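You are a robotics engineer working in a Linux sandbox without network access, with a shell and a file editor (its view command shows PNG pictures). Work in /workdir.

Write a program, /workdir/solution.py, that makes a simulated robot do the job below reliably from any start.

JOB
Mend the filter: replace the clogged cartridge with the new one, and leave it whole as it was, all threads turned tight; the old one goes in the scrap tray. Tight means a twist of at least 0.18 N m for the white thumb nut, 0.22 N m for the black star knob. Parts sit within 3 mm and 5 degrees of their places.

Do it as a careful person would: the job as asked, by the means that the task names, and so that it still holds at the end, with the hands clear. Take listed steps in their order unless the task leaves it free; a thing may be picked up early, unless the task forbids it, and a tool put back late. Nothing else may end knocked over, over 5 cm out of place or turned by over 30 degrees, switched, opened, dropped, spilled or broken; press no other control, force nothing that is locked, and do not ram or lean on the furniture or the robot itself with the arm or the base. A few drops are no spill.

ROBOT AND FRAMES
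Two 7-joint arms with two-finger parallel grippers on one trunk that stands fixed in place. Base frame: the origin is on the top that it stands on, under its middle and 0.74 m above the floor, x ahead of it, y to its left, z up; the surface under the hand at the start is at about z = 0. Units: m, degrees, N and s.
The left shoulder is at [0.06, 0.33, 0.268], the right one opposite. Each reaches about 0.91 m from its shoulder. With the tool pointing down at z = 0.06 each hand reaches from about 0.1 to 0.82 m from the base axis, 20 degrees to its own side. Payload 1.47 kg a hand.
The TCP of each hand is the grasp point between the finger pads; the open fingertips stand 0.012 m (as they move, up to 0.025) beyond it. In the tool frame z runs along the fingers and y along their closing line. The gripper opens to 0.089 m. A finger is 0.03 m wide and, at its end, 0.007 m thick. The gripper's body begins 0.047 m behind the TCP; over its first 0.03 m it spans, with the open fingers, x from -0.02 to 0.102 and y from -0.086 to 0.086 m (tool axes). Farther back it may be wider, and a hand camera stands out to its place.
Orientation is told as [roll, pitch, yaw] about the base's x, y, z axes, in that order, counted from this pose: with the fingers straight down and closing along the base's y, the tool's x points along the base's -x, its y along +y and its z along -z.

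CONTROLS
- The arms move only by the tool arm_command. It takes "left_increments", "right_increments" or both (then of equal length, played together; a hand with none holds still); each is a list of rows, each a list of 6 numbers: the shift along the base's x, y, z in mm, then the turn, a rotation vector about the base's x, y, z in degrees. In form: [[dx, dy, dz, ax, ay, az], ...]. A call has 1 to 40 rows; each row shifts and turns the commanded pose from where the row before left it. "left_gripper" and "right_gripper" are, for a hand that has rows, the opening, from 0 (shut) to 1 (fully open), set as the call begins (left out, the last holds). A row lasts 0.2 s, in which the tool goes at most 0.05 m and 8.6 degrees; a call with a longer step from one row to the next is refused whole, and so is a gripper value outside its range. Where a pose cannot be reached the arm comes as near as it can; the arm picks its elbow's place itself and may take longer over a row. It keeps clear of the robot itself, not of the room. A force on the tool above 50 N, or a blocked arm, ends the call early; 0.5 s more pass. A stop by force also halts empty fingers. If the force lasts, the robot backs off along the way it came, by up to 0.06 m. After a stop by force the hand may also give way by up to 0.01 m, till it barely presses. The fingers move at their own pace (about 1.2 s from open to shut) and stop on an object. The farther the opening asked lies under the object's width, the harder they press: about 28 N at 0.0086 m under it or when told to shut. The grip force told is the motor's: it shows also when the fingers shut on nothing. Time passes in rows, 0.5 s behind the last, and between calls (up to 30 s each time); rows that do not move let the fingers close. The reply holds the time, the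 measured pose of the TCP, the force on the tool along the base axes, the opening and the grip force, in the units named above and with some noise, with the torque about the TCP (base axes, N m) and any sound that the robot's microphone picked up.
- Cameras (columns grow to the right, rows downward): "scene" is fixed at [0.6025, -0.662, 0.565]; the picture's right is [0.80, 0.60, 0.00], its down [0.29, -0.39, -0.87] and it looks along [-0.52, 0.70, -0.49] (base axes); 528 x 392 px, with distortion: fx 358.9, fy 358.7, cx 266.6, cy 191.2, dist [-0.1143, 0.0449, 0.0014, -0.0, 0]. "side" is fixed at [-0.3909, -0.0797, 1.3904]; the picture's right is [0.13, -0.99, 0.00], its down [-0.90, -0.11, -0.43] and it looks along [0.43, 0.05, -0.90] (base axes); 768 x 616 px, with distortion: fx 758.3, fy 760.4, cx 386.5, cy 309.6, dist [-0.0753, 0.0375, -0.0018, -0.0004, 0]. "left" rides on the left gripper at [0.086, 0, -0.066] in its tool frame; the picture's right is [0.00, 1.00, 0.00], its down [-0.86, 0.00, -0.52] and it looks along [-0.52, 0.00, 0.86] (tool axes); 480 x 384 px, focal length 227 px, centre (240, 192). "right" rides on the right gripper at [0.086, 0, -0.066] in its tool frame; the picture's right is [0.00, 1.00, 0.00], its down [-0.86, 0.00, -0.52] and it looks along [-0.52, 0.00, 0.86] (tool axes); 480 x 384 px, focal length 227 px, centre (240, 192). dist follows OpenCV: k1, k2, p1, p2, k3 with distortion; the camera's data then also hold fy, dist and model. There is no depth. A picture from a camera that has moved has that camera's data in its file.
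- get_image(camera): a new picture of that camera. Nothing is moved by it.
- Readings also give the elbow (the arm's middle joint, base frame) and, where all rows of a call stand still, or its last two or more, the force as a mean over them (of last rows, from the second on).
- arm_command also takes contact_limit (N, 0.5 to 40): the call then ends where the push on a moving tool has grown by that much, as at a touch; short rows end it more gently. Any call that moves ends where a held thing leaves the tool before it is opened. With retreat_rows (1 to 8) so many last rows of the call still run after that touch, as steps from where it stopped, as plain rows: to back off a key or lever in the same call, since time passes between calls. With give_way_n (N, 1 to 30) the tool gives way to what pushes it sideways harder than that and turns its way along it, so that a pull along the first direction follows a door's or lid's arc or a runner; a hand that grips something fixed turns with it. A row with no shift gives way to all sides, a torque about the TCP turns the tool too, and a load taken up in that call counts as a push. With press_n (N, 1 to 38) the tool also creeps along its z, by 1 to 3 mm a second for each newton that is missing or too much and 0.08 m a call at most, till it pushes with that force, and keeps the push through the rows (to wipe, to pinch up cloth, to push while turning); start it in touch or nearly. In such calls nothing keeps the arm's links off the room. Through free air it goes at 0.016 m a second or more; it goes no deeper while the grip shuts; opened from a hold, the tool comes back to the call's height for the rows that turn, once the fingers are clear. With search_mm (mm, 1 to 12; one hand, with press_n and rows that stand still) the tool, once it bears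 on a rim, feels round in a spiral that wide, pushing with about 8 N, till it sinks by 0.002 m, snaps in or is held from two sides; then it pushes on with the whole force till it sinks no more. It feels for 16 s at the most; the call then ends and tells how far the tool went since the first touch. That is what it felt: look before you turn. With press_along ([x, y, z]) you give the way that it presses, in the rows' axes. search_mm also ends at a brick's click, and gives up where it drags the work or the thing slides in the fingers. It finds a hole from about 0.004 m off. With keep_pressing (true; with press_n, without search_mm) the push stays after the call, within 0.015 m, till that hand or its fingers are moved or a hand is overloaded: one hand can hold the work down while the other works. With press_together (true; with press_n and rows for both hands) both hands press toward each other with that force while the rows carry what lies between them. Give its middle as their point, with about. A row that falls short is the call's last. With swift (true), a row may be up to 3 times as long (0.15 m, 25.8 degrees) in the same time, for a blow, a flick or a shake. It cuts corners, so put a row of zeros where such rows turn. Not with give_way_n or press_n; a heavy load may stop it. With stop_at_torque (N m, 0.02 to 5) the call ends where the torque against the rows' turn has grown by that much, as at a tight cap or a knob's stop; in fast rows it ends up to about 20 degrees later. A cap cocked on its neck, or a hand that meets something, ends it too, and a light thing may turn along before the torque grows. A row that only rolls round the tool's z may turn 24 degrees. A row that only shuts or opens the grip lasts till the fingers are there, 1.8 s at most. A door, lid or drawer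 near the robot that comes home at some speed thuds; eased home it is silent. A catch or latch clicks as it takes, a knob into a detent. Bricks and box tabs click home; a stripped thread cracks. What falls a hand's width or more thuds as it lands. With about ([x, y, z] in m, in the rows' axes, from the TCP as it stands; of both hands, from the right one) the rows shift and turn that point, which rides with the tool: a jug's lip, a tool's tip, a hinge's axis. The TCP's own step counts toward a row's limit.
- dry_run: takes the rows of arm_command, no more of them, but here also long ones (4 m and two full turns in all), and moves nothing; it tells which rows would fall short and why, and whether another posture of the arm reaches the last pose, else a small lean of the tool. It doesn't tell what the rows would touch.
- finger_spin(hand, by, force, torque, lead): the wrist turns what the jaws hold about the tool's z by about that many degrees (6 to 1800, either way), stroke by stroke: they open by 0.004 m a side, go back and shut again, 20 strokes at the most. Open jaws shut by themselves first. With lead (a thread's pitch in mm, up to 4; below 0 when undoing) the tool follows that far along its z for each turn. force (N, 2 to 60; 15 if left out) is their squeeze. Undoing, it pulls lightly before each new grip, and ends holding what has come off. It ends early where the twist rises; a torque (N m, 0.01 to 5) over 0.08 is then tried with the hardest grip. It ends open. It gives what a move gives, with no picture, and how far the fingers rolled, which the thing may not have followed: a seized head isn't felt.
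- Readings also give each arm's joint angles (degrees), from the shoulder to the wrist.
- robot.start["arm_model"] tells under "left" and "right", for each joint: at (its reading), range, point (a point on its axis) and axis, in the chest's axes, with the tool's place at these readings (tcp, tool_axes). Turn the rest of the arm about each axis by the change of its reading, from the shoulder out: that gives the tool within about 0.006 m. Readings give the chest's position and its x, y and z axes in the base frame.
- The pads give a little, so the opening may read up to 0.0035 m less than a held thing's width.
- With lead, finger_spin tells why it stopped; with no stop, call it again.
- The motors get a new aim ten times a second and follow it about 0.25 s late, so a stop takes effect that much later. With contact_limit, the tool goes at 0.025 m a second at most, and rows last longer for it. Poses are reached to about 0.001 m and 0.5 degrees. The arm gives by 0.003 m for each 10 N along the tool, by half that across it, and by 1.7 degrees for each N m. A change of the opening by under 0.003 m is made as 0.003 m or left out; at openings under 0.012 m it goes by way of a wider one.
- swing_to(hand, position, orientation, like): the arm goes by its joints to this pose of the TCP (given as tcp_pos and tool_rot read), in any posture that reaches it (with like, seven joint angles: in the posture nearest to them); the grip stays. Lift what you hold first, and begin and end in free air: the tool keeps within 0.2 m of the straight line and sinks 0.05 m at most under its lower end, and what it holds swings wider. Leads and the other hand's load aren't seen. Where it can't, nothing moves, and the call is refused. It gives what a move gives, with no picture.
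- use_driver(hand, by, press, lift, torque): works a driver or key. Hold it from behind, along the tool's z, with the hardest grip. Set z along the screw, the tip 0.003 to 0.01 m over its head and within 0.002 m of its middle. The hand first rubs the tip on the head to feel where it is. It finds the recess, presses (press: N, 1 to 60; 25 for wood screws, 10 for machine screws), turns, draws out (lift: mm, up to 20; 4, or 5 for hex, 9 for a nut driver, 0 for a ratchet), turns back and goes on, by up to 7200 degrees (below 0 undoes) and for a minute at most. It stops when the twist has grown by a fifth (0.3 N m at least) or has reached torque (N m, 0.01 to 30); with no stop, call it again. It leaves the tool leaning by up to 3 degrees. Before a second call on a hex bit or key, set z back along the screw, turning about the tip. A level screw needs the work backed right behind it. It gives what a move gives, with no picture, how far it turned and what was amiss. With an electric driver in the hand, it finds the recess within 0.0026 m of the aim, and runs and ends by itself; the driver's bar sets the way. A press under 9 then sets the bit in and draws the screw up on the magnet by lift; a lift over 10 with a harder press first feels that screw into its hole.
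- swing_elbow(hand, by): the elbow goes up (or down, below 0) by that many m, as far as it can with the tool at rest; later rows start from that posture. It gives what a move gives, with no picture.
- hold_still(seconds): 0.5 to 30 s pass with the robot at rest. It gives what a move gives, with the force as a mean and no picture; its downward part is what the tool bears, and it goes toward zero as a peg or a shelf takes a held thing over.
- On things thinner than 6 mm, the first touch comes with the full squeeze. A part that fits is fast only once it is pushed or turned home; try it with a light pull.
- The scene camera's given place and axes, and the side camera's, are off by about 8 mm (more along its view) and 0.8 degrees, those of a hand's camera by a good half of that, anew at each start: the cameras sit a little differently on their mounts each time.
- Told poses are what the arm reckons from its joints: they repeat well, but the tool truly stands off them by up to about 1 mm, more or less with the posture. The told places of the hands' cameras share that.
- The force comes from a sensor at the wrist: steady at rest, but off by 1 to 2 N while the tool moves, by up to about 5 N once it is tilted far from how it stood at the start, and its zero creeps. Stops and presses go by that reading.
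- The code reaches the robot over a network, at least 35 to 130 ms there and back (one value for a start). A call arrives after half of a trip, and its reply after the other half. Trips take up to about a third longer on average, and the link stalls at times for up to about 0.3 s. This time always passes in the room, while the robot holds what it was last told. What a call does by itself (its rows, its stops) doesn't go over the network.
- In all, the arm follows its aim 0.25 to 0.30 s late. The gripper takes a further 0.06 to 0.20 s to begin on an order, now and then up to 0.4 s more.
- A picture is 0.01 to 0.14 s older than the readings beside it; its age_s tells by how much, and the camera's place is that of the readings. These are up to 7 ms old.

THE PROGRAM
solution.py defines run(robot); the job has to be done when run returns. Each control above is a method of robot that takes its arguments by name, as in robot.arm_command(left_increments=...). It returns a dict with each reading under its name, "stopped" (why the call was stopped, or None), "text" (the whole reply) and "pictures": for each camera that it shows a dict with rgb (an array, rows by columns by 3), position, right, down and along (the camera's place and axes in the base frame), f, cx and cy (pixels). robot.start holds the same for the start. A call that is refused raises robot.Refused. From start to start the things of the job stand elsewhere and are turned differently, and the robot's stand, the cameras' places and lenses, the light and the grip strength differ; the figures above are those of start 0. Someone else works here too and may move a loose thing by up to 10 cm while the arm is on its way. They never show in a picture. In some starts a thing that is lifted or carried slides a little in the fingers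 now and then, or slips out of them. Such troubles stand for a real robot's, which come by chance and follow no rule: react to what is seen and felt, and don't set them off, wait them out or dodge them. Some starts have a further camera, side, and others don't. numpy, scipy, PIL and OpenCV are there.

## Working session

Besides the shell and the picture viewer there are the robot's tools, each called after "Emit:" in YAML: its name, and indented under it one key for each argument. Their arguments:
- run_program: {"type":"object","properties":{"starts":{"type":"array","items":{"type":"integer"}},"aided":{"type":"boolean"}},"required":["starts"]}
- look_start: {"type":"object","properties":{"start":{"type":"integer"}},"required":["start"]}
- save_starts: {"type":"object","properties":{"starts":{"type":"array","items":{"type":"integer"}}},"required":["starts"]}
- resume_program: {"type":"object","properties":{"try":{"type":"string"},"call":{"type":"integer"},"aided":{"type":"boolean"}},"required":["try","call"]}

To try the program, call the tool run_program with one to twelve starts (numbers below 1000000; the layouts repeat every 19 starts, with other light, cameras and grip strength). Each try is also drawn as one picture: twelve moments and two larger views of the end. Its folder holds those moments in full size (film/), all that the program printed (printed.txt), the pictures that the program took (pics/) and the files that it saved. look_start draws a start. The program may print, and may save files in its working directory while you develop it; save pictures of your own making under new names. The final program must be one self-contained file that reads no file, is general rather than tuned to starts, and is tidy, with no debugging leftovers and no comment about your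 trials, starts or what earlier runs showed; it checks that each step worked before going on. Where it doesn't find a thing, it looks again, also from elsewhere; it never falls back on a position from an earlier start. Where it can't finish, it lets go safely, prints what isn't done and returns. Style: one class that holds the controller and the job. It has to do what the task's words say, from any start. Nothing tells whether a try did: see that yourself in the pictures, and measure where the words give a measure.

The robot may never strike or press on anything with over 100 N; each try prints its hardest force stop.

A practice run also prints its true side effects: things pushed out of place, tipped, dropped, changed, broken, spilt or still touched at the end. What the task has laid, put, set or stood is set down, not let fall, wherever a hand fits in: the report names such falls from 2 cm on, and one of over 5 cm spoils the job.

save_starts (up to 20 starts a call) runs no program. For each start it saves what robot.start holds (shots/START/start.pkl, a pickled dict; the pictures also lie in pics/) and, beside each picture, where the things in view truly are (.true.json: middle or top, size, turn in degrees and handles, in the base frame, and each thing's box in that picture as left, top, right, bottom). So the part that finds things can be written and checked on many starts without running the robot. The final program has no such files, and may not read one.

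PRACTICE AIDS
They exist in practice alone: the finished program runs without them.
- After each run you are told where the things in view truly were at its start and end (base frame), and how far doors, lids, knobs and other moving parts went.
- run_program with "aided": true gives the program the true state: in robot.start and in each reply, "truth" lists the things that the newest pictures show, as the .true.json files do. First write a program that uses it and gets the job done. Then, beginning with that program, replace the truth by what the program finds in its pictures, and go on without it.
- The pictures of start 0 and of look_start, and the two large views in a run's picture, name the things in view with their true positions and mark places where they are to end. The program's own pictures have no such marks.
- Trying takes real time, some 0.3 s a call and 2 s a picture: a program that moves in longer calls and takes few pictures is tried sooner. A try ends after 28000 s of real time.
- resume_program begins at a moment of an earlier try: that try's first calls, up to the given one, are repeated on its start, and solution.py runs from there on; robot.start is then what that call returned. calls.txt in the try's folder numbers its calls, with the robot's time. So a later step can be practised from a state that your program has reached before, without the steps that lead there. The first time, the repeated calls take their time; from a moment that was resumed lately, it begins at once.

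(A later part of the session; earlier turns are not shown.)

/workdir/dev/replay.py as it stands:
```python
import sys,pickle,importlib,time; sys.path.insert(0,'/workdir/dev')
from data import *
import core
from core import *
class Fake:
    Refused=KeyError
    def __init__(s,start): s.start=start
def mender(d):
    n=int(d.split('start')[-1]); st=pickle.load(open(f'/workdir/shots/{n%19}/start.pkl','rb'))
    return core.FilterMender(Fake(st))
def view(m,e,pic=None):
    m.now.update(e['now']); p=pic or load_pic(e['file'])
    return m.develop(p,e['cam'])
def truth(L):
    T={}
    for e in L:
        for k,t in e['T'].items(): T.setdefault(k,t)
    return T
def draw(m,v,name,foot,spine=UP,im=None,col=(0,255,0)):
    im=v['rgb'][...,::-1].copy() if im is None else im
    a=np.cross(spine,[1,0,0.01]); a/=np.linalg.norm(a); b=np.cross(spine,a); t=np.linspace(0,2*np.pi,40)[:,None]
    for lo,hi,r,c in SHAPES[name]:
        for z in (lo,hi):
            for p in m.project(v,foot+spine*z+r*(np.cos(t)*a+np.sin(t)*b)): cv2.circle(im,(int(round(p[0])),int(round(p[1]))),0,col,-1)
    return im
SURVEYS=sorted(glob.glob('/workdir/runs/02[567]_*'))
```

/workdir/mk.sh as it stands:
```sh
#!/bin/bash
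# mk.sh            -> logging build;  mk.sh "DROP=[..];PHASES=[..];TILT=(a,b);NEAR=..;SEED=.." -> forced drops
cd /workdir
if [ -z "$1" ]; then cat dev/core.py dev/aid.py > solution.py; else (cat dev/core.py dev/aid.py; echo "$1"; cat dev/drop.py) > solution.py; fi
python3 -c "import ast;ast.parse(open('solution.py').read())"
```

```bash
cd /workdir && sed -n 330,760p dev/core.py
```

```text
        It is least where the part comes to stand, and more where it has to be taken up once again.
        """
        tilts = np.array(PARTS[name].tilts)
        off = np.abs(np.degrees(np.arccos((spines @ self.facing(0.0, LEANS)[:, 2].T).clip(-1, 1)))[..., None] - tilts)
        steady = np.where(tilts, 10, 0.55 * np.degrees(np.arctan2(SHAPES[name][0][2], PARTS[name].height / 2)))
        cost = (off / 8 + (off - steady).clip(0) + np.where(tilts, 10 + tilts / 7, 0)).min(-1)
        return np.where((LEANS < 35) | (handle > 0.1), cost + (np.abs(LEANS) - 45).clip(0) / 6, np.inf)

    def best_grasp(self, hand, name, foot, spine):
        """The best way to grasp a part as it rests: as usual, leaning out of a corner, or so as to stand it up.

        A fallen bell whose neck is out of reach is pinched by its rim, with one finger in its mouth.
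        """
        part, grasps = PARTS[name], []
        if spine[2] > 0.999:
            cost, axes = self.best_yaw(hand, name, foot, rise=self.rise(foot))
            grasps.append(Grasp(cost, foot - axes @ self.usual_offset(part), axes, part.handle, part.width))
            if cost < 12 or self.from_rod(foot) < 0.008:
                return grasps[0]
            ways = [(part.grip - 0.015, 0, part.width, np.arange(0, 360, 30), 8)]
        else:
            around = np.arange(0, 360, 30 if spine[2] < -0.9 else 180)
            ways = [(part.handle, 0, part.span, around, 0), (part.height / 2, 0, 2 * part.radius, [0, 180], 3),
                    (part.height / 2, 0, part.height, [90, 270], 6)]
            ways += [(0.012, side * BELL_WALL, 0.003, around, 0) for side in (-1, 1) if name == "bell"]
        for handle, aside, width, turns, extra in ways:
            if width < FULL_OPENING - 0.01:
                rolls = [0, -10, 10] if abs(spine[2]) > 0.9 else [0, -25, 25, -50, 50]
                turn, lean, roll = (values.ravel() for values in np.meshgrid(turns, LEANS, rolls))
                axes = self.facing(np.degrees(np.arctan2(spine[1], spine[0])) + turn, lean)
                axes = Rotation.from_rotvec(np.outer(roll, spine), degrees=True).as_matrix() @ axes
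                opening, tip = min(max(width, part.span) + PLAY, FULL_OPENING), self.fingertip(width)
                positions = foot + spine * handle + axes @ [0, aside, 0.009 - tip]
                lowest = positions[:, 2] + tip * axes[:, 2, 2] - np.abs(axes[:, 2, :2]) @ [0.015, opening / 2 + 0.007]
                raised = (0.003 - lowest).clip(0)
                positions[:, 2] += raised
                cost = self.rate(hand, positions, axes, opening, 0.08, foot) + np.abs(roll) / 25 + extra
                cost += self.righting(name, spine @ axes, handle).min(1) + raised / 0.002
                inward = axes[:, :, 2] @ spine
                palm = ((foot - positions) * axes[:, :, 2]).sum(1) - self.extent(name, -inward)
                cost[(palm < -0.04) | (raised > 0.008) | (inward < (0.83 if aside else -2))] = np.inf
                best = cost.argmin()
                grasps.append(Grasp(cost[best], positions[best], axes[best], handle, width))
        return min(grasps, key=lambda grasp: grasp.cost)

    def lifts(self, position, axes):
        """Ways up from a pose to a travelling height, as lists of joint postures, the likeliest first."""
        heights = np.array([TRAVEL_HEIGHT, 0.26, 0.32, 0.4, 0.5])
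        joints, room = self.inverse(self.hand, position * [1, 1, 0] + np.outer(heights, UP), [axes] * len(heights))
        ways = [[posture] for posture in joints[(room >= 0) & (heights > position[2] + 0.01)]]
        return [[]] + ways if position[2] > TRAVEL_HEIGHT - 0.01 else ways + [[]]

    def routes(self, position, axes):
        """Ways to a pose as lists of joint postures: straight or over a height, by the way back, or with detours."""
        begin, (goal, room) = self.read("joint angles"), self.inverse(self.hand, position, axes)
        if room[0] < 0:
            return
        if np.linalg.norm((position - self.tcp())[:2]) < 0.03 and np.trace(axes @ self.axes().T) > 2.8:
            yield [begin, *goal]
        firsts = [[begin, *way] for way in self.lifts(self.tcp(), self.axes())]
        lasts = [[*way, *goal] for way in self.lifts(position, axes)]
        ends = [(firsts[i], lasts[k]) for i, k in sorted(np.ndindex(len(firsts), len(lasts)), key=max)]
        yield from (first + last for first, last in ends)
        yield from ([begin, *self.way_back, *last] for last in lasts)
        points = self.dice.uniform([-0.25, -0.4, 0.3], [0.4, 0.4, 0.6], (400, 3)) + SHOULDERS[HANDS.index(self.hand)]
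        joints, room = self.inverse(self.hand, points, self.facing(self.dice.uniform(-180, 180, len(points))))
        joints = joints[(room > 5) & (np.minimum(*self.clearance(self.hand, joints, FULL_OPENING, self.load())) > 0.03)]
        for count in range(400 if len(joints) else 0):
            first, last = ends[count % len(ends)]
            detour = joints[self.dice.integers(len(joints), size=1 + count // 200)]
            detour[:, 6] = (first[-1][6] + last[0][6]) / 2
            yield first + list(detour) + last

    def plan(self, position, axes):
        """The first route that keeps well clear of everything, or else the best in clearance and length."""
        lowest, best = min(self.tcp()[2], position[2]) - 0.015, (np.inf, np.inf, None)
        for count, stops in enumerate(self.routes(position, axes)):
            route = stops[:1]
            for goal in stops[1:]:
                hops = int(np.max(np.abs(goal - route[-1]) / [50, 40, 60, 50, 60, 60, 120])) + 1
                route += list(np.linspace(route[-1], goal, hops + 1)[1:])
            path = np.concatenate([np.linspace(a, b, 14) for a, b in zip(route, route[1:])])
            track = self.forward(self.hand, path)[0]
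            gap, apart = self.clearance(self.hand, path, float(self.read("opening")), self.load())
            too_near, too_wide = (max(min(wanted, gaps[0], gaps[-1]) - 0.003 - gaps.min(), 0)
                                  for gaps, wanted in ((gap, 0.03), (apart, 0.05)))
            if (track[:, 2].min() > lowest and apart.min() > min(0, apart[0]) - 0.005
                    and (too_near == 0 or gap.min() > self.least_gap() - 0.005)):
                tolls = (0.03 if self.held else 0.01) + 0.02 * (track[1:, 2] < TRAVEL_HEIGHT - 0.01)
                lack = too_near + 0.5 * too_wide
                cost = lack + np.linalg.norm(np.diff(track, axis=0), axis=1) @ tolls
                best = min(best, (cost, lack, route), key=lambda choice: choice[0])
            if best[1] <= (0.008 + count * 1e-4 if count > 40 else 0):
                break
        if best[2] is None:
            raise RuntimeError("there is no free way for the arm")
        return best[2]

    def creep(self, route):
        """Follow joint postures slowly, by rows, and bring the elbow back up where it strays from them."""
        for a, b in zip(route, route[1:]):
            positions, axes, points, _ = self.forward(self.hand, np.linspace(a, b, int(np.abs(b - a).max() / 6) + 2))
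            stopped = self.follow(positions[1:], axes[1:])
            if stopped:
                return stopped
            if np.linalg.norm(self.read("elbow") - points[-1, 3]) > 0.02:
                self.call("swing_elbow", hand=self.hand, by=0.2)
        return None

    def swing(self, joints, position, axes):
        angles = Rotation.from_matrix(axes @ DOWN).as_euler("xyz", degrees=True)
        try:
            return self.call("swing_to", hand=self.hand, position=position.tolist(), orientation=angles.tolist(),
                             like=joints.tolist())["stopped"]
        except RuntimeError:
            return self.creep([self.read("joint angles"), joints])

    def travel(self, position, axes):
        """Swing the empty hand to a pose; with a part in the fingers, go the same way slowly."""
        position = np.asarray(position)
        self.failures.append((self.hand, position, axes))
        route = self.plan(position, axes)
        if self.held:
            stopped = self.creep(route) or self.move(position, axes)
        else:
            positions, turns = self.forward(self.hand, route)[:2]
            positions[-1], turns[-1], stopped = position, axes, None
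            for stop in zip(route[1:], positions[1:], turns[1:]):
                stopped = stopped or self.swing(*stop)
        if stopped or np.linalg.norm(self.tcp() - position) > 0.01:
            raise RuntimeError(f"the arm did not get there: {stopped}")
        self.failures.pop()
        self.way_back = route[-2::-1]

    def rest(self):
        position, axes, *_ = self.forward(self.hand, REST)
        self.travel(position[0], axes[0])

    def use(self, hand):
        if hand != self.hand:
            self.rest()
            self.hand, self.way_back = hand, []
            self.calibrate()

    def free_spot(self, hand, name, offset, spine):
        """Cost, foot and tool axes to set a part down, as upright as can be, on bare table near the filter."""
        part, middle = PARTS[name], self.places["filter"]
        grid = np.mgrid[-0.3:0.301:0.025, -0.3:0.301:0.025, 0:1].reshape(3, -1).T + middle
        away = np.linalg.norm(grid - middle, axis=1)
        gap = np.min([self.gap_to_things(grid + z * UP) for z in (0.0, part.height)], 0) - part.radius
        cost = away / 0.05 + (0.09 - gap).clip(0) / 0.012 + (0.2 - self.within_table(grid)).clip(0) / 0.04
        for other in ("new cartridge", "tray"):
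            if other in self.places:
                cost += (0.2 - np.linalg.norm(grid - self.places[other], axis=1)).clip(0) / 0.02
        rings = grid[:, None] + np.vstack([self.ring(part.radius / 2), self.ring(part.radius + 0.03, 12)])
        bare = np.max([self.share([view], rings, WOOD) for view in self.overview], 0) > 0.7
        cost[(gap < 0.035) | (away > 0.3) | ~bare] = np.inf
        leaning, usual = self.righting(name, spine, -offset @ spine), self.is_usual(name, spine)
        best = (np.inf, None, None)
        for i in np.argsort(cost)[:120:1 if usual else 5]:
            for k in np.argsort(leaning)[:1 if usual else 4]:
                if cost[i] + leaning[k] + 2 < best[0]:
                    foot = grid[i] + self.extent(name, -self.facing(0.0, LEANS[k])[2] @ spine) * UP
                    effort, axes = self.best_yaw(hand, name, foot, offset, LEANS[k], 0.14)
                    effort += cost[i] + leaning[k]
                    if effort < best[0] and not usual:
                        effort += self.best_grasp(hand, name, *self.resting(name, foot, axes @ spine)).cost
                    best = min(best, (effort, foot, axes), key=lambda choice: choice[0])
        return best

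    # ---------------------------------------------------------------- pictures

    @staticmethod
    def ramp(values, zero, one):
        return np.clip((values - zero) / (one - zero), 0, 1)

    def look(self, camera=None):
        camera = camera or self.hand
        return self.develop(self.call("get_image", camera=camera)["pictures"][camera], camera)

    def look_from_afar(self):
        return [self.look(camera) for camera in self.robot.start["pictures"] if camera not in HANDS]

    @staticmethod
    def wood_tone(tones):
        """Warmth, greenness and brightness of the table: the warmest of a picture's common tones."""
        lit = np.abs(tones[:, 2] - 4.5) < 0.9
        counts, edges = np.histogram(tones[:, 0], np.arange(0.1, 0.9, 0.02),
                                     weights=lit * np.exp(-((tones[:, 1] - 0.08) / 0.05) ** 2))
        wood = [edges[(gaussian_filter1d(counts, 2, mode="constant") * np.exp(10 * edges[1:])).argmax()], 0.08, 0]
        for _ in range(4):
            weights = lit * np.exp(-(((tones - wood) * [1, 3, 0] / 0.07) ** 2).sum(1)) + 1e-9
            wood = weights @ tones / weights.sum()
        return wood.astype(np.float32)

    def develop(self, picture, camera):
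        """Add maps of colours, judged against the table's wood, and of what the fingers leave in sight."""
        mix = np.array([[1, 0, -1], [-0.5, 1, -0.5], [0.3, 0.5, 0.2]], np.float32)
        rgb = cv2.GaussianBlur(picture["rgb"].astype(np.float32), (0, 0), 0.7) + 4
        tones = np.log(rgb) @ mix.T
        warm, green, bright = np.moveaxis(tones - self.wood_tone(tones[::3, ::3].reshape(-1, 3)), -1, 0)
        ramp = self.ramp
        grey = ramp(warm, -0.06, -0.18) * ramp(warm, -0.75, -0.55) * ramp(abs(green + 0.04), 0.18, 0.1)
        colours = {
            WOOD: ramp(abs(warm), 0.19, 0.11) * ramp(abs(green), 0.07, 0.04) * ramp(bright, -1.6, -1.1),
            DULL: ramp(warm, -0.03, -0.12) * ramp(warm, -0.75, -0.55) * ramp(abs(green + 0.04), 0.18, 0.1),
            WHITE: grey * ramp(bright, -1.4, -0.7),
            BLACK: np.maximum(grey * ramp(bright, 0.2, -0.4), ramp(bright, -1.2, -1.7) * ramp(warm, -0.9, -0.65)),
            BLUE: ramp(warm, -0.45, -0.7),
            PINK: ramp(green, -0.12, -0.24),
            YELLOW: ramp(warm, 0.2, 0.5) * ramp(green, 0.03, 0.15),
            GLASS: ramp(warm, -0.03, -0.12),
            ANY: np.ones_like(warm),
        }
        light = cv2.GaussianBlur(rgb[..., 1], (0, 0), 12)[..., None] + 10
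        view = dict(picture, camera=camera, colours=np.dstack([colours[i] for i in range(ANY + 1)]),
                    shades=rgb @ mix.T * np.float32([1.5, 2, 1]) / light, seen=np.zeros(warm.shape, np.uint8),
                    told=(np.array(picture["position"]), np.array([picture[k] for k in ("right", "down", "along")])))
        view["seen"][1:-1, 1:-1] = 1
        if camera in HANDS:
            opening = self.read("opening", camera)
            tip = self.fingertip(opening) + 0.002
            profile = ((-0.003, tip), (0.011, tip), (0.034, -0.035), (0.04, -0.06), (-0.003, -0.05))
            bodies = [np.array([(x, side * (opening / 2 + out), z) for x in (-0.02, 0.02) for out, z in profile])
                      for side in (-1, 1)]
            if self.held:
                part = PARTS[self.held]
                rim = self.offset + self.ring(part.radius + 0.004) @ self.axes(camera)
                bodies.append(np.vstack([rim, rim + self.spine * part.height]))
            for body in bodies:
                self.hide(view, self.tcp(camera) + body @ self.axes(camera).T)
            view["seen"][-24:] = 0
        return view

    def hide(self, view, corners):
        cv2.fillConvexPoly(view["seen"], cv2.convexHull(self.project(view, corners).astype(np.int32)), 0)

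    def without_fixtures(self, views):
        """Pictures with the leaflet and the filter left out: they have the colours of the parts."""
        board = np.array([(x, y, z) for x in (-0.53, 0.53) for y, z in ((-0.56, 0), (0.5, 1.03), (0.8, 0))]) * LEAFLET
        views = [dict(view, seen=view["seen"].copy()) for view in views]
        for view in views:
            self.hide(view, self.placed(self.leaflet[None], board)[0])
            self.hide(view, np.vstack([self.on_rod(height) + self.ring(0.053, 16) for height in (0, 0.045)]))
        return views

    def eye(self, view):
        """Place and axes of a picture's camera, corrected for how it sits on its mount."""
        position, frame = view["told"]
        error = self.mount_error.get(view["camera"], np.zeros(6))
        return position + error[:3] @ frame, Rotation.from_rotvec(error[3:]).as_matrix().T @ frame

    def project(self, view, points):
        position, frame = self.eye(view)
        local = (points - position) @ frame.T
        flat = local[..., :2] / local[..., 2:].clip(1e-3)
        if "dist" in view:
            square = (flat ** 2).sum(-1, keepdims=True).clip(0, 4)
            flat = flat * (1 + square * (view["dist"][0] + square * view["dist"][1]))
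        return (flat * view["f"] + [view["cx"] - 0.5, view["cy"] - 0.5]).clip(-3000, 3000).astype(np.float32)

    @staticmethod
    def sample(view, pixels, colour):
        """How well pixels show a colour, and whether they are in sight."""
        height, width = view["seen"].shape
        columns, rows = np.moveaxis(np.rint(pixels).clip(0, [width - 1, height - 1]).astype(int), -1, 0)
        return view["colours"][rows, columns, colour], view["seen"][rows, columns]

    @staticmethod
    def contrast(view, inner, outer):
        inside, outside = (cv2.remap(view["shades"], pixels, None, cv2.INTER_LINEAR) for pixels in (inner, outer))
        step = np.linalg.norm(inside - outside, axis=-1)
        return step / (step + 0.3)

    def share(self, views, points, colour):
        """How well the pictures show a colour at each group of points; little where few see it."""
        hit, total = np.zeros(len(points)), 0.3 * points.shape[-2]
        for view in views:
            fits, seen = self.sample(view, self.project(view, points), colour)
            hit, total = hit + (fits * seen).sum(-1), total + seen.sum(-1)
        return hit / total

    @staticmethod
    def ring(radius, count=8):
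        angles = np.arange(count) * 2 * np.pi / count
        return radius * np.c_[np.cos(angles), np.sin(angles), 0 * angles]

    def spots(self, views, name, around, reach):
        """The likeliest points for a thing, with how well its marks show there, the best first."""
        step = max(0.004, reach / 70)
        grid = np.mgrid[-reach:reach:step, -reach:reach:step, 0:1].reshape(3, -1).T + [*around[:2], 0]
        points, scores = [], []
        for marks in MARKS[name]:
            shares = [self.share(views, grid[:, None] + self.ring(radius) + z * UP, colour) + 0.05
                      for radius, z, colour in marks]
            points.append(grid + marks[0][1] * UP)
            taken = self.gap_to_things(points[-1], self.places.get(name)) < 0.003
            weights = np.where(taken, 0.6, 1) * np.where(self.within_table(grid) > -0.01, 1, 0.1)
            scores.append(np.prod(shares, 0) ** (1 / len(marks)) * weights)
        points, scores, found = np.vstack(points), np.concatenate(scores), []
        for _ in range(3):
            best = scores.argmax()
            near = np.linalg.norm(points - points[best], axis=1) < 0.05
            weight = (scores * near - 0.85 * scores[best]).clip(0)
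            found.append((weight @ points / weight.sum(), scores[best]))
            scores = np.where(near, 1e-3, scores)
        return found

    def outline(self, shape, eye):
        """Points, outward normals, lengths and colours of the edges that a shape shows to an eye at (x, 0, z)."""
        edges = []
        for bottom, top, radius, colour in shape:
            rim = self.ring(radius, int(radius * 900) + 14)
            pieces = [(rim + z * UP, np.cross(UP, rim) * 2 * np.pi / len(rim)) for z in {bottom, top}]
            if eye[0] > radius and top > bottom:
                count = int((top - bottom) * 250) + 1
                heights = np.outer(bottom + (np.arange(count) + 0.5) / count * (top - bottom), UP)
                for angle in np.arccos(radius / eye[0]) * np.array([-1, 1]):
                    pieces.append((heights + [radius * np.cos(angle), radius * np.sin(angle), 0],
                                   np.tile(UP * (top - bottom) / count, (count, 1))))
            points, steps = map(np.concatenate, zip(*pieces))
            rays = (eye - points) / np.linalg.norm(eye - points, axis=1, keepdims=True)
            normals = np.cross(steps, rays)
            lengths = np.linalg.norm(normals, axis=1) + 1e-9
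            normals *= (np.sign(((points - UP * (bottom + top) / 2) * normals).sum(1)) / lengths)[:, None]
            depths = np.geomspace(0.001, 0.1, 14)
            if colour == BLACK:  # black on black shows no edge
                depths = np.r_[depths, -depths]
            x, y, z = np.moveaxis(points[:, None] + rays[:, None] * depths[:, None], -1, 0)
            hidden = np.any([(z > low) & (z < high) & (np.hypot(x, y) < r - 1e-4) for low, high, r, kind in shape
                             if kind != GLASS or colour == GLASS], (0, 2))
            lengths *= 0.25 if colour == GLASS else 1
            edges.append([values[~hidden] for values in (points, normals, lengths, np.full(len(points), colour))])
        return [np.concatenate(values) for values in zip(*edges)]

    def agreement(self, views, name, feet, spines, blur):
        """For poses close to the first: the length of outline that the pictures bear out, and its share."""
        hit, total = np.zeros(len(feet)), 0
        for view in views:
            sight = self.eye(view)[0] - feet
            high = (sight * spines).sum(1, keepdims=True)
            away = np.linalg.norm(sight - high * spines, axis=1, keepdims=True)
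            out = (sight - high * spines) / away
            frames = np.stack([out, np.cross(spines, out), spines], 1)
            points, normals, lengths, colours = self.outline(SHAPES[name], np.array([away[0, 0], 0, high[0, 0]]))
            pixel = np.linalg.norm(sight[0] - spines[0] * SHAPES[name][-1][1]) / view["f"]
            width = max(blur, pixel)
            within, inner, outer = (self.project(view, feet[:, None] + (points + normals * step) @ frames)
                                    for step in (-width - 3 * pixel, -width, width))
            fits, seen = self.sample(view, within, colours)
            weights = seen[0] * self.sample(view, outer[0], ANY)[1] * lengths / pixel
            hit += (self.contrast(view, inner, outer) * (0.25 + 0.75 * fits)) @ weights
            total += weights.sum()
        return hit - 0.15 * total, hit / (total + 20)

    def fit(self, views, name, foot, spine=UP, spread=(0.004, 0.004, 0), rounds=10, tipping=0.0):
        """Fit a thing's outline to the pictures by drawing ever closer guesses: score, quality, foot, spine.

        The thing is shifted by about spread, turned about the vertical, and tipped by about tipping (radians).
        """
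        reach = SHAPES[name][-1][1] - 0.01
        mean = np.r_[foot + spine * reach, 0, 0, 0]
        scatter = np.diag(np.r_[spread, tipping, tipping, max(spread) * 30] ** 2)
        for turn in range(rounds):
            guesses = self.dice.multivariate_normal(mean, scatter, 120)
            guesses[0] = mean
            spines = Rotation.from_rotvec(guesses[:, 3:]).apply(spine)
            feet = guesses[:, :3] - spines * reach
            blur = np.clip(0.6 * max(spread) * 0.75 ** turn, 0.0015 * (name == "knob"), 0.004)  # a star is not round
            score, quality = self.agreement(views, name, feet, spines, blur)
            best = np.argsort(-score)[:12]
            steps = guesses[best] - mean
            scatter = 0.25 * scatter + 0.75 * steps.T @ steps / len(best)
            mean = guesses[best].mean(0)
        spine = Rotation.from_rotvec(mean[3:]).apply(spine)
        return score[best].mean(), quality[best].mean(), mean[:3] - spine * reach, spine

    @staticmethod
    def border(count):
        """Points along the four sides of the square from -1 to 1."""
        steps, ones = np.linspace(-0.85, 0.85, count), np.ones(count)
        return np.c_[np.r_[steps, steps, ones, -ones], np.r_[-ones, ones, steps, steps]]

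    def leaflet_scores(self, poses, margin):
        """How well the overview shows the rim of the leaflet's board at poses (x, y, yaw)."""
        width, depth, height = LEAFLET
        sides, border = np.array([[width, 0, 0], [0, depth, height]]), self.border(6)
        inside, outside, print_area = (
            self.placed(poses, border * (0.5 + grow / np.linalg.norm(sides, axis=1)) @ sides + height / 2 * UP)
            for grow in (-margin, margin, -0.04))
        normals = self.placed(poses * [0, 0, 1], np.cross(*sides)[None])[:, 0]
        hit, total = 1, 4
        for view in self.overview:
            inner, outer = self.project(view, inside), self.project(view, outside)
            (white, seen), (wood, seen_too) = self.sample(view, inner, WHITE), self.sample(view, outer, WOOD)
            edge = white * np.maximum(wood, self.contrast(view, inner, outer) * (border[:, 1] > -1))
            seen = seen * seen_too * (((view["position"] - inside[:, 0]) * normals).sum(1, keepdims=True) > 0.01)
            hit = hit + (seen * edge).reshape(-1, 4, 6).sum(-1)
            total = total + seen.reshape(-1, 4, 6).sum(-1)
        return (hit / total).prod(1) ** 0.25 * (1 - self.share(self.overview, print_area, WOOD)) ** 3

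    def table_scores(self, poses, margin):
        """How well the overview shows the table's edges at poses (x, y, yaw); the robot stands within them."""
        inside, outside = (self.placed(poses, np.c_[self.border(12) * (TABLE / 2 + grow), np.zeros(48)])
                           for grow in (-margin, margin))
        hit = 0
        for view in self.overview:
            (wood, seen), (beyond, seen_too) = (self.sample(view, self.project(view, points), WOOD)
                                                for points in (inside, outside))
            hit = hit + wood * (1 - beyond) * seen * seen_too
        carries = [(np.abs(self.local(pose, SHOULDERS)[:, :2]) < TABLE / 2 - 0.03).all() for pose in poses]
        return np.sqrt(hit.reshape(-1, 4, 12).mean(2)).sum(1) * carries

    @staticmethod
    def best_pose(scores, grid, turn):
        """Narrow a grid of poses down to the one with the best score; turn is degrees for each metre of shift."""
        poses, steps = grid.reshape(3, -1).T, np.mgrid[-1:2, -1:2, -1:2].reshape(3, -1).T * [1, 1, turn]
        for margin in (0.035, 0.022, 0.014, 0.008):
            found = scores(poses, max(margin, 0.016))
            best = poses[np.argsort(-found)[:60]]
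            poses = (best[:, None] + steps * 0.45 * margin).reshape(-1, 3)
        return best[0], found.max()

    # ---------------------------------------------------------------- finding things

    def best_view(self, hand, point, distance, lean, earlier=()):
        """Cost, TCP and tool axes for a clear look at a point, from another side than earlier pictures."""
        axes = self.facing(np.arange(-180.0, 180, 15), lean)
        positions = point - axes @ (CAMERA + distance * CAMERA_AXIS)
        cost = self.rate(hand, positions, axes, FULL_OPENING)
        sight = point - np.linspace(0.04, distance, 12)[:, None, None] * (axes @ CAMERA_AXIS)
```

```bash
cd /workdir && sed -n 760,1260p dev/core.py
```

```text
        sight = point - np.linspace(0.04, distance, 12)[:, None, None] * (axes @ CAMERA_AXIS)
        cost += (0.03 - self.gap_to_things(sight, np.asarray(point)).min(0)).clip(0) / 0.004
        for view in earlier:
            cost += 8 * (axes[:, :, 1] @ view["told"][1][0]).clip(0) ** 2
        best = cost.argmin()
        return cost[best], positions[best], axes[best]

    def look_at(self, point, distance, leans):
        """Pictures of a point from as many sides as there are leans, as far as the hand gets there."""
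        views = []
        if self.read("opening") < FULL_OPENING - 0.003:
            self.set_opening(FULL_OPENING)
        for lean in leans:
            for farther, steeper in ((1.0, 0), (1.25, 10), (1.6, 25)):
                cost, position, axes = self.best_view(self.hand, point, distance * farther,
                                                      max(lean - steeper, min(lean, 0)), views)
                if cost < 20:
                    self.travel(position, axes)
                    views.append(self.look())
                    break
        return views

    def use_nearer_hand(self, point, distance):
        self.use(min(HANDS, key=lambda hand: self.best_view(hand, point, distance, 0)[0] + 5 * (hand != self.hand)))

    def calibrate(self, equation=None):
        """Least squares for the error of the camera's mount and the rod's place as this arm reckons it."""
        equations = self.evidence[self.hand]
        if equation is not None:
            equations.append(equation)
        if equations:
            weights = 1 / np.r_[[0.004] * 3, [np.radians(0.45)] * 3, 0.05, 0.05]
            prior = np.c_[np.diag(weights), weights * np.r_[np.zeros(6), self.places["filter"][:2]]]
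            system = np.vstack([prior, *equations])
            solution = np.linalg.lstsq(system[:, :-1], system[:, -1], rcond=None)[0]
            self.mount_error[self.hand] = solution[:6]
            shift = np.r_[solution[6:], 0] - self.places["filter"]
            for name in [*self.on_filter(), "filter"]:
                self.places[name] = self.places[name] + shift

    def sight(self, view, name, spread):
        """Learn from a picture of the filter's base or of a part at a known place; tells whether it shows."""
        _, quality, foot, _ = self.fit([view], name, self.places[name], spread=[spread] * 3, rounds=14)
        if quality < (FAIR_FIT if name == "filter" else GOOD_FIT):
            return False
        reach = (SHAPES[name][-1][1] - 0.01) * UP
        (position, frame), (told_position, told_frame) = self.eye(view), view["told"]
        seen = frame @ (foot + reach - position)
        along = np.outer(seen, seen) / (seen @ seen)
        weights = ((np.eye(3) - along) / 0.0006 + along / 0.006) * min(1, quality / 0.5) ** 2
        on_rod = self.is_on_rod(name)
        known = told_frame @ (self.places[name] * (UP if on_rod else 1) + reach - told_position) - seen
        self.calibrate(weights @ np.c_[np.eye(3), np.cross(np.eye(3), seen).T, -told_frame[:, :2] * on_rod, known])
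        return True

    def get_bearings(self):
        """Look at the filter from three sides, to learn where this hand's camera sits and the rod stands."""
        top = [name for name in self.on_filter()[-1:] if name != "nut"]
        views = self.look_at(self.on_rod(0.12), 0.24, (0, -10, 5))
        for spread in (0.008, 0.003):
            self.evidence[self.hand], seen = [], 0
            for view in views:
                seen += any([self.sight(view, name, spread) for name in top + ["filter"]])
        if seen < 2:
            self.evidence[self.hand], self.mount_error[self.hand] = [], np.zeros(6)
        return seen >= 2

    def survey(self):
        """Find the leaflet, the filter, the tray and the new cartridge."""
        self.overview = self.look_from_afar() + [self.look(hand) for hand in HANDS]
        for count, point in enumerate(SWEEP):
            self.use("left" if point[1] > 0 else "right")
            self.overview += self.look_at(np.array(point), 0.55, (-25, -20))
            if count == 0:
                continue
            self.table, _ = self.best_pose(self.table_scores, np.mgrid[-0.1:0.55:0.04, -0.36:0.37:0.04, 0:180:5], 110)
            self.leaflet, sure = self.best_pose(self.leaflet_scores,
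                                                np.mgrid[-0.35:0.72:0.04, -0.56:0.57:0.04, -180:180:10], 220)
            self.table[2] += 180 * (np.cos(np.radians(self.table[2] - self.leaflet[2])) < 0)
            self.places, found = {}, {}
            for name in ("tray", "filter", "new cartridge"):
                spot, found[name] = self.spots(self.overview, name, (0.22, 0), 0.5)[0]
                self.places[name] = spot * [1, 1, 0]
            self.places.update({name: self.on_rod(part.seat) for name, part in PARTS.items() if name not in found})
            if found["tray"] > 0.6 and found["filter"] > 0.3 and (sure > 0.5 or count >= 3):
                self.use(self.better_hand("old cartridge", "tray", 0))
                if self.get_bearings():
                    return
        raise RuntimeError("the filter and the tray are not both to be seen")

    def locate(self, name, views, reach):
        """Correct a part's place by close pictures, or forget it if the last does not show it within reach."""
        foot, spine = self.places[name], self.spines[name]
        spread = (0.0005, 0.0005, reach / 3) if self.is_on_rod(name) else (reach / 3, reach / 3, 0)
        _, quality, found, spine = self.fit(views[-1:], name, foot, spine, spread)
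        if quality < FAIR_FIT or np.linalg.norm(found - foot) > reach:
            self.forget(name)
            raise RuntimeError(f"the {name} is not where it should be")
        if len(views) > 1:
            _, _, found, spine = self.fit(views, name, found, spine, spread)
        self.places[name], self.spines[name] = found, spine

    def forget(self, name):
        self.last_seen[name] = self.places.pop(name) * [1, 1, 0]

    def examine(self, name, spot):
        """Look closely at a spot on the table and try every way in which a part could rest there."""
        part = PARTS[name]
        self.use_nearer_hand(spot, 0.22)
        views = self.look_at(spot, 0.22, (0, 25, 25))
        spot = self.spots(self.without_fixtures(views), name, spot, 0.04)[0][0]
        fits = []
        for tilt in np.radians(part.tilts):
            for bearing in np.radians(np.arange(0, 360, 30 if 0 < tilt < np.pi else 360)):
                spine = np.array([np.sin(tilt) * np.cos(bearing), np.sin(tilt) * np.sin(bearing), np.cos(tilt)])
                guess = self.resting(name, spot - spine * min(part.handle, part.height - 0.01), spine)
                fits.append(self.fit(views, name, *guess, (0.006, 0.006, 0.002), 5))
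        fits.sort(key=lambda fit: -fit[0])
        flat, propped = (max((self.fit(views, name, foot, spine, (0.003, 0.003, rise), 14, tipping)
                              for _, _, foot, spine in fits[:5]), key=lambda fit: fit[0])
                         for rise, tipping in ((0.002, 0.0), (0.005, 0.2)))
        return propped if propped[0] > 1.2 * flat[0] and propped[3] @ flat[3] < 0.995 else flat

    def examine_rod(self, name):
        """Look closely at the filter and try a part at every height of the rod."""
        views = self.look_at(self.on_rod(0.12), 0.22, (0, 10))
        return max((self.fit(views, name, self.on_rod(height), spread=(0.001, 0.001, 0.003))
                    for height in np.arange(PARTS[name].seat, ROD_TIP + 0.005, 0.006)), key=lambda fit: fit[0])

    def find_tray_again(self):
        last = self.places["tray"]
        self.use_nearer_hand(last, 0.4)
        spot, sure = self.spots(self.look_at(last, 0.4, (-20, -20)), "tray", last, 0.25)[0]
        if sure > 0.6:
            self.places["tray"] = spot * [1, 1, 0]

    def search(self, name):
        """Find a part again: on the rod, near where it was last, or anywhere on the table."""
        part, last = PARTS[name], self.last_seen[name]
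        if self.from_rod(last) < 0.08:
            _, quality, foot, _ = self.examine_rod(name)
            if quality > GOOD_FIT and self.from_rod(foot) < 0.005 and foot[2] > part.seat - 0.003:
                self.places[name], self.spines[name] = self.on_rod(foot[2]), UP
                return
        tried, best, needed = [], (0, None, None), 0.4
        for count, point in enumerate(np.array([last, last, *SWEEP])):
            distance = 0.5 if count else 0.35
            self.use_nearer_hand(point, distance)
            views = self.without_fixtures(self.look_at(point, distance, (-10, -10)))
            for spot, sure in self.spots(views, name, point, distance):
                if sure > needed and best[0] < SURE_FIT and all(np.linalg.norm(spot - old) > 0.025 for old in tried):
                    tried.append(spot)
                    _, quality, foot, spine = self.examine(name, spot)
                    middle = foot + spine * part.height / 2
                    quality -= 0.03 * sum(np.linalg.norm((middle - pose[1])[:2]) < 0.06 for pose in self.failures)
                    if quality > best[0] and self.from_rod(middle) > 0.05 + part.radius / 2:
                        best, needed = (quality, foot, spine), max(0.4, 0.8 * sure * (quality > GOOD_FIT))
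            if best[0] > max(SURE_FIT - 0.03 * count, FAIR_FIT):
                self.places[name], self.spines[name] = best[1:]
                return
        raise LookupError(f"the {name} is nowhere to be seen")

    # ---------------------------------------------------------------- handling

    def on_rod(self, height):
        return self.places["filter"] + height * UP

    def from_rod(self, point):
        return np.linalg.norm((point - self.places["filter"])[:2])

    def is_on_rod(self, name):
        return self.from_rod(self.places[name]) < 0.008

    def on_filter(self):
        """The parts on the rod, from the lowest to the highest."""
        names = [name for name in PARTS if name in self.places and self.is_on_rod(name)]
        return sorted(names, key=lambda name: PARTS[name].seat + PARTS[name].height)

    def is_upright(self, name):
        return self.spines[name][2] > 0.999

    def usual_spine(self, name):
        return self.facing(0.0, PARTS[name].lean)[2]

    def is_usual(self, name, spine):
        """Whether a part with this axis in the tool frame is held as it is when taken upright."""
        return spine @ self.usual_spine(name) > 0.9999

    def rise(self, foot):
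        """The lift that takes a part clear of the table, or of the rod if it is on it."""
        return ROD_TIP + 0.028 - foot[2] if self.from_rod(foot) < 0.008 else 0.06

    def better_hand(self, name, goal, loyalty=3):
        """The hand that can more easily take a part and bring it to its goal."""
        part = PARTS[name]

        def cost(hand):
            taking, bringing = self.best_grasp(hand, name, self.places[name], self.spines[name]).cost, 0
            if not np.isfinite(taking):
                return 1000 + loyalty * (hand != self.hand)
            if self.is_upright(name) and goal == "table":
                bringing = self.free_spot(hand, name, self.usual_offset(part), self.usual_spine(name))[0]
            elif self.is_upright(name):
                foot = self.on_rod(part.seat) if goal == "filter" else self.places["tray"] + TRAY_FLOOR * UP
                bringing = self.best_yaw(hand, name, foot, rise=self.rise(foot))[0]
            return taking + min(50, bringing) + loyalty * (hand != self.hand)
        return min(HANDS, key=cost)

    def reach_down(self, name, position, axes):
        self.move(position, axes, contact_limit=6)
        if np.linalg.norm(self.tcp() - position) > 0.004:
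            self.failures.append((self.hand, position, axes))
            self.forget(name)
            raise RuntimeError(f"something keeps the fingers from the {name}")
        self.settle(position, axes)

    def grip(self, name, width):
        self.set_opening(0)
        if abs(self.read("opening") - width) > (0.005 if self.is_upright(name) else 0.014):
            self.failures.append((self.hand, self.tcp(), self.axes()))
            self.forget(name)
            raise RuntimeError(f"the {name} is not between the fingers")

    def hold(self, name, position, axes):
        """Note that the part is in the fingers, which were at the given pose when they shut."""
        self.offset, self.spine = (self.places[name] - position) @ axes, self.spines[name] @ axes
        self.held, self.narrowest = name, min(self.read("opening"), PARTS[name].width, PARTS[name].height) - 0.011
        self.put_down.discard(name)
        self.forget(name)

    def take_off(self, name):
        """Unscrew a part if it is threaded, and lift it off the rod."""
        part, rise = PARTS[name], self.rise(self.places[name])
        cost, position, axes, *_ = self.best_grasp(self.hand, name, self.places[name], UP)
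        if not np.isfinite(cost):
            raise RuntimeError(f"the {name} cannot be reached on the filter")
        self.set_opening(part.width + PLAY)
        self.travel([*position[:2], 0.23], axes)
        seated = abs(self.places[name][2] - part.seat) < 1e-6
        if seated:
            self.sight(self.look(), name, 0.002)
        position = self.places[name] - axes @ self.usual_offset(part)
        self.reach_down(name, position, axes)
        self.grip(name, part.width)
        if part.catch:
            if seated:
                across = axes[:2, 1] / 0.0004
                self.calibrate(np.r_[np.zeros(6), across, across @ self.tcp()[:2]])
            for _ in range(6):
                stopped = self.call("finger_spin", hand=self.hand, by=-1800, lead=-1.0, force=25)["stopped"]
                if "come off" in (stopped or ""):
                    break
            else:
                raise RuntimeError(f"the {name} does not come off its thread")
            self.grip(name, part.width)
        self.hold(name, self.places[name] - axes @ self.usual_offset(part), axes)
        stopped = (self.move(self.tcp() + 0.012 * UP, contact_limit=12)
                   or self.move([*self.tcp()[:2], position[2] + rise], contact_limit=12))
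        if stopped:
            raise RuntimeError(f"the {name} does not lift off: {stopped}")
        if part.catch:
            self.straighten()

    def straighten(self):
        """Turn the wrist back after strokes on a thread, and bring the elbow up again."""
        joints = self.read("joint angles")
        roll = -joints[6] * self.forward(self.hand, joints)[3][0, 6]
        self.rows([[0, 0, 0, *(roll / 24).tolist()]] * 24)
        self.call("swing_elbow", hand=self.hand, by=0.2)

    def pick_up(self, name):
        """Come down on a loose part in steps, looking each time whether it is still there."""
        cost, position, axes, handle, width = self.best_grasp(self.hand, name, self.places[name], self.spines[name])
        if not np.isfinite(cost):
            if self.setbacks % 3 == 2:
                self.failures.append((self.hand, position, axes))
                self.forget(name)
            raise RuntimeError(f"the {name} cannot be reached")
        self.set_opening(max(width, PARTS[name].span) + PLAY)
        fallen = not self.is_upright(name)
        back = 0.035 * fallen * axes[:, 2]  # a fallen part may overhang the grasp
        self.travel(position - back + 0.08 * UP, axes)
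        views = []
        for reach, height in ((0.018, 0.04), (0.012 if fallen else 0.006, 0.0)):
            before = self.places[name] + self.spines[name] * handle
            views.append(self.look())
            self.locate(name, views, reach)
            position = position + (self.places[name] + self.spines[name] * handle - before) * [1, 1, 0]
            self.reach_down(name, position - back + height * UP, axes)
        if fallen:
            self.reach_down(name, position, axes)
        self.grip(name, width)
        self.hold(name, position, axes)
        if self.move(self.tcp() + 0.05 * UP):
            raise RuntimeError(f"the {name} does not lift")

    def release(self, foot, rise):
        """Let go of the held part, whose foot should be at a place, and look whether it stands there."""
        name, upright, self.held = self.held, self.is_usual(self.held, self.spine), None
        self.set_opening(max(self.read("opening"), PARTS[name].span) + PLAY)
        self.places[name], self.spines[name] = foot, UP
        self.put_down.add(name)
        if not upright:
            self.move(self.tcp() - 0.035 * self.axes()[:, 2])
        self.move(self.tcp() + rise * UP)
        if not upright:
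            self.forget(name)
        elif not (PARTS[name].catch and self.is_on_rod(name)):
            view = self.look()
            self.locate(name, [view], 0.009)
            if np.linalg.norm(self.places[name] - foot) < 0.003 and not self.is_on_rod(name):
                self.places[name] = foot
                self.sight(view, name, 0.002)

    def set_down(self, foot, axes):
        position = foot - axes @ self.offset
        self.travel(position + 0.045 * UP, axes)
        self.move(position - 0.008 * UP, axes, contact_limit=4)
        if self.tcp()[2] > position[2] + 0.012 + 0.004 * self.setbacks:
            self.failures.append((self.hand, position, axes))
            raise RuntimeError(f"something is under the {self.held}")
        self.release(foot, 0.08)

    def put_aside(self):
        cost, foot, axes = self.free_spot(self.hand, self.held, self.offset, self.spine)
        if not np.isfinite(cost):
            raise RuntimeError(f"there is no free place for the {self.held}")
        self.set_down(foot, axes)

    def scrap(self):
        """Stand the held part in the tray, after a look whether the tray is still there."""
        foot = self.places["tray"] + TRAY_FLOOR * UP
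        cost, axes = self.best_yaw(self.hand, self.held, foot)
        if not np.isfinite(cost):
            raise RuntimeError("the tray cannot be reached")
        self.travel(foot - axes @ self.offset + 0.08 * UP, axes)
        spot, sure = self.spots([self.look()], "tray", foot, 0.16)[0]
        if sure < 0.5 or np.linalg.norm((spot - foot)[:2]) > 0.04:
            raise RuntimeError("the tray is not where it should be")
        self.set_down(foot, axes)

    def mount(self):
        """Lower the held part over the rod onto its seat, and turn it tight if it is threaded."""
        name = self.held
        part = PARTS[name]
        rise = ROD_TIP + 0.028 - part.seat
        cost, axes = self.best_yaw(self.hand, name, self.on_rod(part.seat), rise=rise)
        if not np.isfinite(cost):
            raise RuntimeError("the filter cannot be reached")
        self.travel(self.on_rod(part.seat + rise) - axes @ self.offset, axes)
        self.settle(self.on_rod(ROD_TIP + 0.012) - axes @ self.offset, axes)
        position = self.on_rod(part.seat + part.catch) - axes @ self.offset
        for step in range(6):
            if step % 2:
                self.rows([STILL] * 3, press_n=8, search_mm=4)
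                position[:2] = self.tcp()[:2]
            else:
                self.move(position - 0.003 * UP, contact_limit=4)
            if self.tcp()[2] < position[2] + min(0.0018 + 0.0012 * step, 0.0052):  # the part may have slid a little
                break
        else:
            raise RuntimeError(f"the {name} does not go on")
        if part.catch:
            self.tighten()
        self.release(self.on_rod(part.seat), 0.235 - self.tcp()[2])
        if part.catch:
            self.straighten()

    def tighten(self):
        """Spin the part down its thread until it resists; resistance in the first turns is a jam."""
        name, self.held = self.held, None
        self.last_seen[name] = self.places["filter"]
        for count, share in enumerate((1, 1, 1, 1, 1, 0.75, 0.75)):
            stopped = self.call("finger_spin", hand=self.hand, by=1800, lead=1.0, force=20,
                                torque=share * PARTS[name].torque)["stopped"]
            if stopped:
                break
        if "rose to the torque" not in (stopped or "") or count == 0:
            raise RuntimeError(f"the {name} does not turn tight: {stopped}")
        self.held = name

    def back_off(self):
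        """After a setback: open an empty hand, and lift it or its load straight up and clear."""
        near_rod = self.from_rod(self.tcp()) < 0.05
        if not self.held and self.read("opening") < 0.05:
            self.set_opening(0.065)
        lowest = self.tcp() + self.axes() @ (self.offset if self.held else 0.025 * UP)
        rise = (ROD_TIP + 0.03 if near_rod else 0.07) - lowest[2]
        if rise > 0.005 and self.move(self.tcp() + rise * UP, contact_limit=15) and self.held and near_rod:
            self.held = None
            self.set_opening(0.075)
            self.move([*self.tcp()[:2], 0.235], contact_limit=15)

    # ---------------------------------------------------------------- the job

    def has_arrived(self, name, goal):
        part, foot = PARTS[name], self.places[name]
        if goal == "table":
            clear = self.from_rod(foot) > 0.1 and self.gap_to_things(foot, foot) > part.radius + 0.02
            return clear and self.is_upright(name)
        if goal == "tray":
            there = np.linalg.norm((foot - self.places["tray"])[:2]) < 0.04
        else:
            there = self.is_on_rod(name) and abs(foot[2] - part.seat) < 0.003
        return there and name in self.put_down

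    def bring(self, name, goal):
        """Get a part onto the table, into the tray or onto the filter, from wherever it turns out to be."""
        self.setbacks, self.failures, trouble = 0, [], None
        for _ in range(ATTEMPTS):
            try:
                if trouble:
                    self.back_off()
                    trouble = None
                if self.held:
                    self.put_aside()
                if goal == "tray" and self.setbacks:
                    self.find_tray_again()
                if name not in self.places:
                    self.search(name)
                if self.has_arrived(name, goal):
                    return
                self.use(self.better_hand(name, goal))
                if not self.evidence[self.hand] and not self.get_bearings():
                    raise RuntimeError("the filter is not to be seen")
                if self.is_on_rod(name):
                    self.take_off(name)
                else:
                    self.pick_up(name)
                if goal == "table" or not self.is_usual(name, self.spine):
                    self.put_aside()
                elif goal == "tray":
                    self.scrap()
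                else:
                    self.mount()
            except RuntimeError as error:
                self.setbacks, trouble = self.setbacks + 1, error
        raise LookupError(f"the {name} could not be brought to the {goal}: {trouble or 'it does not stay there'}")

    def work(self):
        steps = [("knob", "table"), ("bell", "table"), ("nut", "table"), ("old cartridge", "tray"),
                 ("new cartridge", "filter"), ("nut", "filter"), ("bell", "filter"), ("knob", "filter")]
        try:
            self.survey()
            while steps:
                self.bring(*steps[0])
                steps.pop(0)
        except (RuntimeError, LookupError) as error:
            print(f"Stopped: {error}. Not done: " + ", ".join(f"{name} to the {goal}" for name, goal in steps))
        self.leave()

    def leave(self):
        """Put down what is still held and take the hand away."""
        try:
            if "filter" in self.places:
                self.back_off()
            if self.held:
                self.put_aside()
            self.rest()
        except RuntimeError as error:
            print(f"The arm is not back at rest: {error}")


def run(robot):
    FilterMender(robot).work()
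```

```bash
cd /workdir && cp dev/core.py dev/core_g.py && ./mk.sh && cat dev/aid.py && cat dev/t_wall.py
```

```text
import json,traceback,builtins
LOG=open('notes.txt','w',buffering=1)
def note(*a): builtins.print(*a,file=LOG)
def print(*a): note(*a); builtins.print(*a)
np.set_printoptions(precision=4,suppress=True,linewidth=200)
NAMES={'knob':'black star knob','bell':'clear filter bell','nut':'white thumb nut','old cartridge':'clogged cartridge','new cartridge':'cartridge','tray':'scrap tray','leaflet':'leaflet'}
def mm(x): return (np.asarray(x)*1000).round(1)
class Dev(FilterMender):
    truth={}; shots=0; handled=set()
    def grip(self,name,width): self.handled.add(NAMES[name]); super().grip(name,width)
    def release(self,*a): self.handled.add(NAMES[self.held]); super().release(*a)
    def note(self,*a): note('   ',self.now['time'],*a)
    def call(self,control,**k):
        held=self.held
        try: r=super().call(control,**k)
        except RuntimeError as e:
            self.note('CALL FAILED',control,e,self.tcp(),self.now.get('heard')); raise
        if control=='get_image':
            for t in r.get('truth') or []:
                o=self.truth.get(t['name'])
                if o and 'centre' in t and t['name'] not in self.handled and np.linalg.norm(np.subtract(t['centre'],o['centre']))>.004: self.note('MOVED',t['name'],o['centre'],t['centre'],t['tilt'],'tcp',self.tcp())
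                if t['name']!=NAMES.get(self.held): self.handled.discard(t['name'])
                self.truth[t['name']]=t
            p=r['pictures'][k['camera']]; self.shots+=1
            with open('log.jsonl','a') as f: f.write(json.dumps(dict(cam=k['camera'],position=list(map(float,p['position'])),held=self.held,truth=r.get('truth'),mount={h:e.tolist() for h,e in self.mount_error.items()},now={a:b for a,b in self.now.items() if a.startswith(('left','right','time'))}))+'\n')
        else:
            if r['stopped'] and not any(s in r['stopped'] for s in('as much as','come off','rose to')): self.note(control,'STOPPED',r['stopped'],self.tcp())
            with open('moves.txt','a') as f: f.write(' '.join(map(str,[self.now['time'],HANDS.index(self.hand),*self.read('joint angles')]))+'\n')
            if r.get('heard'): self.note('HEARD',r['heard'])
            if control=='swing_to':
                d=np.abs(self.read('joint angles')-k['like']).max(); e=np.linalg.norm(self.tcp()-k['position'])
                if d>25 or e>0.002: self.note('swing off',np.array(k['like']).round(),self.read('joint angles'),e)
            if control=='swing_elbow': self.note('elbow',self.read('joint angles'),r['stopped'])
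            if control=='finger_spin' and r['stopped']: self.note('spin',r['stopped'][:22],self.tcp()[2])
        return r
    def off(self,name):
        t=self.truth.get(NAMES[name])
        if not t or name not in self.places: return t and (t['centre'],t['tilt'])
        return 'err',mm(self.places[name]+self.spines[name]*PARTS[name].height/2-t['centre']),'tilt',round(np.degrees(np.arccos(self.spines[name][2].clip(-1,1)))),t['tilt']
    def fit(self,*a,**k):
        r=super().fit(*a,**k); self.qs=getattr(self,'qs',[])[-3:]+[round(float(r[1]),2)]; return r
    def locate(self,name,views,reach):
        self.qs=[]
        try: super().locate(name,views,reach)
        finally: self.note('locate',name,self.qs,*(self.off(name) or ()))
    def sight(self,view,name,spread):
        r=super().sight(view,name,spread)
        if spread<.005: self.note('sight',name,r,self.qs[-1],mm(self.places['filter']),mm(self.mount_error[self.hand]))
        return r
    def search(self,name):
        super().search(name); self.note('FOUND',name,self.places[name],self.spines[name],*(self.off(name) or ()))
    def examine(self,name,spot):
        r=super().examine(name,spot); self.note('examine',name,spot,np.round(r[:2],2),r[2],r[3].round(2),'tilt',round(np.degrees(np.arccos(r[3][2].clip(-1,1)))),[self.truth.get(NAMES[name],{}).get(k) for k in('centre','tilt')]); return r
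    def examine_rod(self,name):
        r=super().examine_rod(name); self.note('examine rod',name,np.round(r[:2],2),r[2],*(self.off(name) or ())); return r
    def best_pose(self,f,*a):
        r=super().best_pose(f,*a); t=self.truth.get('leaflet'); self.note('leaflet',r,t and 'leaf' in f.__name__ and (t['centre'],t['yaw'])); return r
    def routes(self,*a):
        for self.nroute,r in enumerate(super().routes(*a)): yield r
    def plan(self,*a):
        r=super().plan(*a)
        P=self.forward(self.hand,r)[0]; L=np.linalg.norm(np.diff(P,axis=0),axis=1).sum()
        if self.nroute>60 or self.held and L>np.linalg.norm(P[0]-P[-1])+.3: self.note('LONG PLAN',self.held,self.nroute,round(L,2),self.tcp(),a[0])
        return r
    def creep(self,route):
        if not self.held: self.note('CREEP')
        return super().creep(route)
    def spots(self,views,name,around,reach):
        r=super().spots(views,name,around,reach)
        if reach>.15: self.note('spots',name,[(mm(p).round().tolist(),round(float(s),2)) for p,s in r[:2]],self.truth.get(NAMES.get(name,'clear filter bell'),{}).get('centre'))
        return r
    def in_hand(self,tag):
        if not self.truth: return
        v=self.look(); t=self.truth.get(NAMES[self.held]); p=PARTS[self.held]
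        if t:
            o=np.array(t['centre'])-self.tcp()-self.axes()@(self.offset+self.spine*p.height/2); d=o@self.facing(self.read('tool_rot')[2])
            self.note('SLID' if np.abs(d).max()>.003 or (t['tilt']>2 and self.is_usual(self.held,self.spine)) else 'in hand',tag,self.held,mm(d),t['tilt'])
    def travel(self,position,axes):
        if self.held: self.in_hand('before')
        super().travel(position,axes)
        if self.held: self.in_hand('after'); self.note('joints',self.read('joint angles'))
    def rows(self,rows,**k):
        r=super().rows(rows,**k)
        if 'search_mm' in k: self.note('SEARCHED',self.held,r,self.tcp())
        return r
def wrap(n):
    base=getattr(Dev,n)
    def f(self,*a):
        note(self.now['time'],n,self.hand,self.held,a[:1] if n!='bring' else a)
        try: return base(self,*a)
        except (RuntimeError,LookupError) as e:
            note('TROUBLE',n,e); raise
    setattr(Dev,n,f)
for n in ('take_off','pick_up','set_down','mount','scrap','search','get_bearings','back_off','survey'): wrap(n)
def run(robot):
    d=Dev(robot)
    try: d.work(); note('END',d.now['time'],d.shots,[(t['name'],t.get('centre'),t.get('tilt')) for t in d.truth.values() if 'tilt' in t])
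    except Exception: print('CRASH',traceback.format_exc()[-900:])
from replay import *
import json,re
np.set_printoptions(precision=3,suppress=True,linewidth=170)
def gap(m,T,h,J):
    t,a,P,A=m.forward(h,J); e=m.local(T,P[:,3]); ax=m.local(T*[0,0,1],A[:,3])[:,0]*np.sign(e[:,0])
    return .625-np.abs(e[:,0])-np.abs(ax)*.095-.04*np.sqrt((1-ax**2).clip(0))
if __name__=='__main__':
  for d in sorted(glob.glob('/workdir/runs/'+sys.argv[1])):
    n=int(d.split('start')[-1])%19
    if n not in (4,9,10,13,16,0,6,8): continue
    L=[json.loads(l) for l in open(d+'/log.jsonl')]; m=mender(d); T={4:[.177,-.064,135.],8:[.22,.02,90.]}.get(n,[.247,-.078,135.] if n>8 else [.22,-.03,90.]); T=np.array(T)
    o=[]
    for h in HANDS:
        J=np.array([e['now'][h+'_joint angles'] for e in L]); g=gap(m,T,h,J); k=g.argmin(); o.append(f"{h} {g[k]:.3f} t{L[k]['now']['time']} {J[k].round()}")
    print(d[-7:],n,*o)
```

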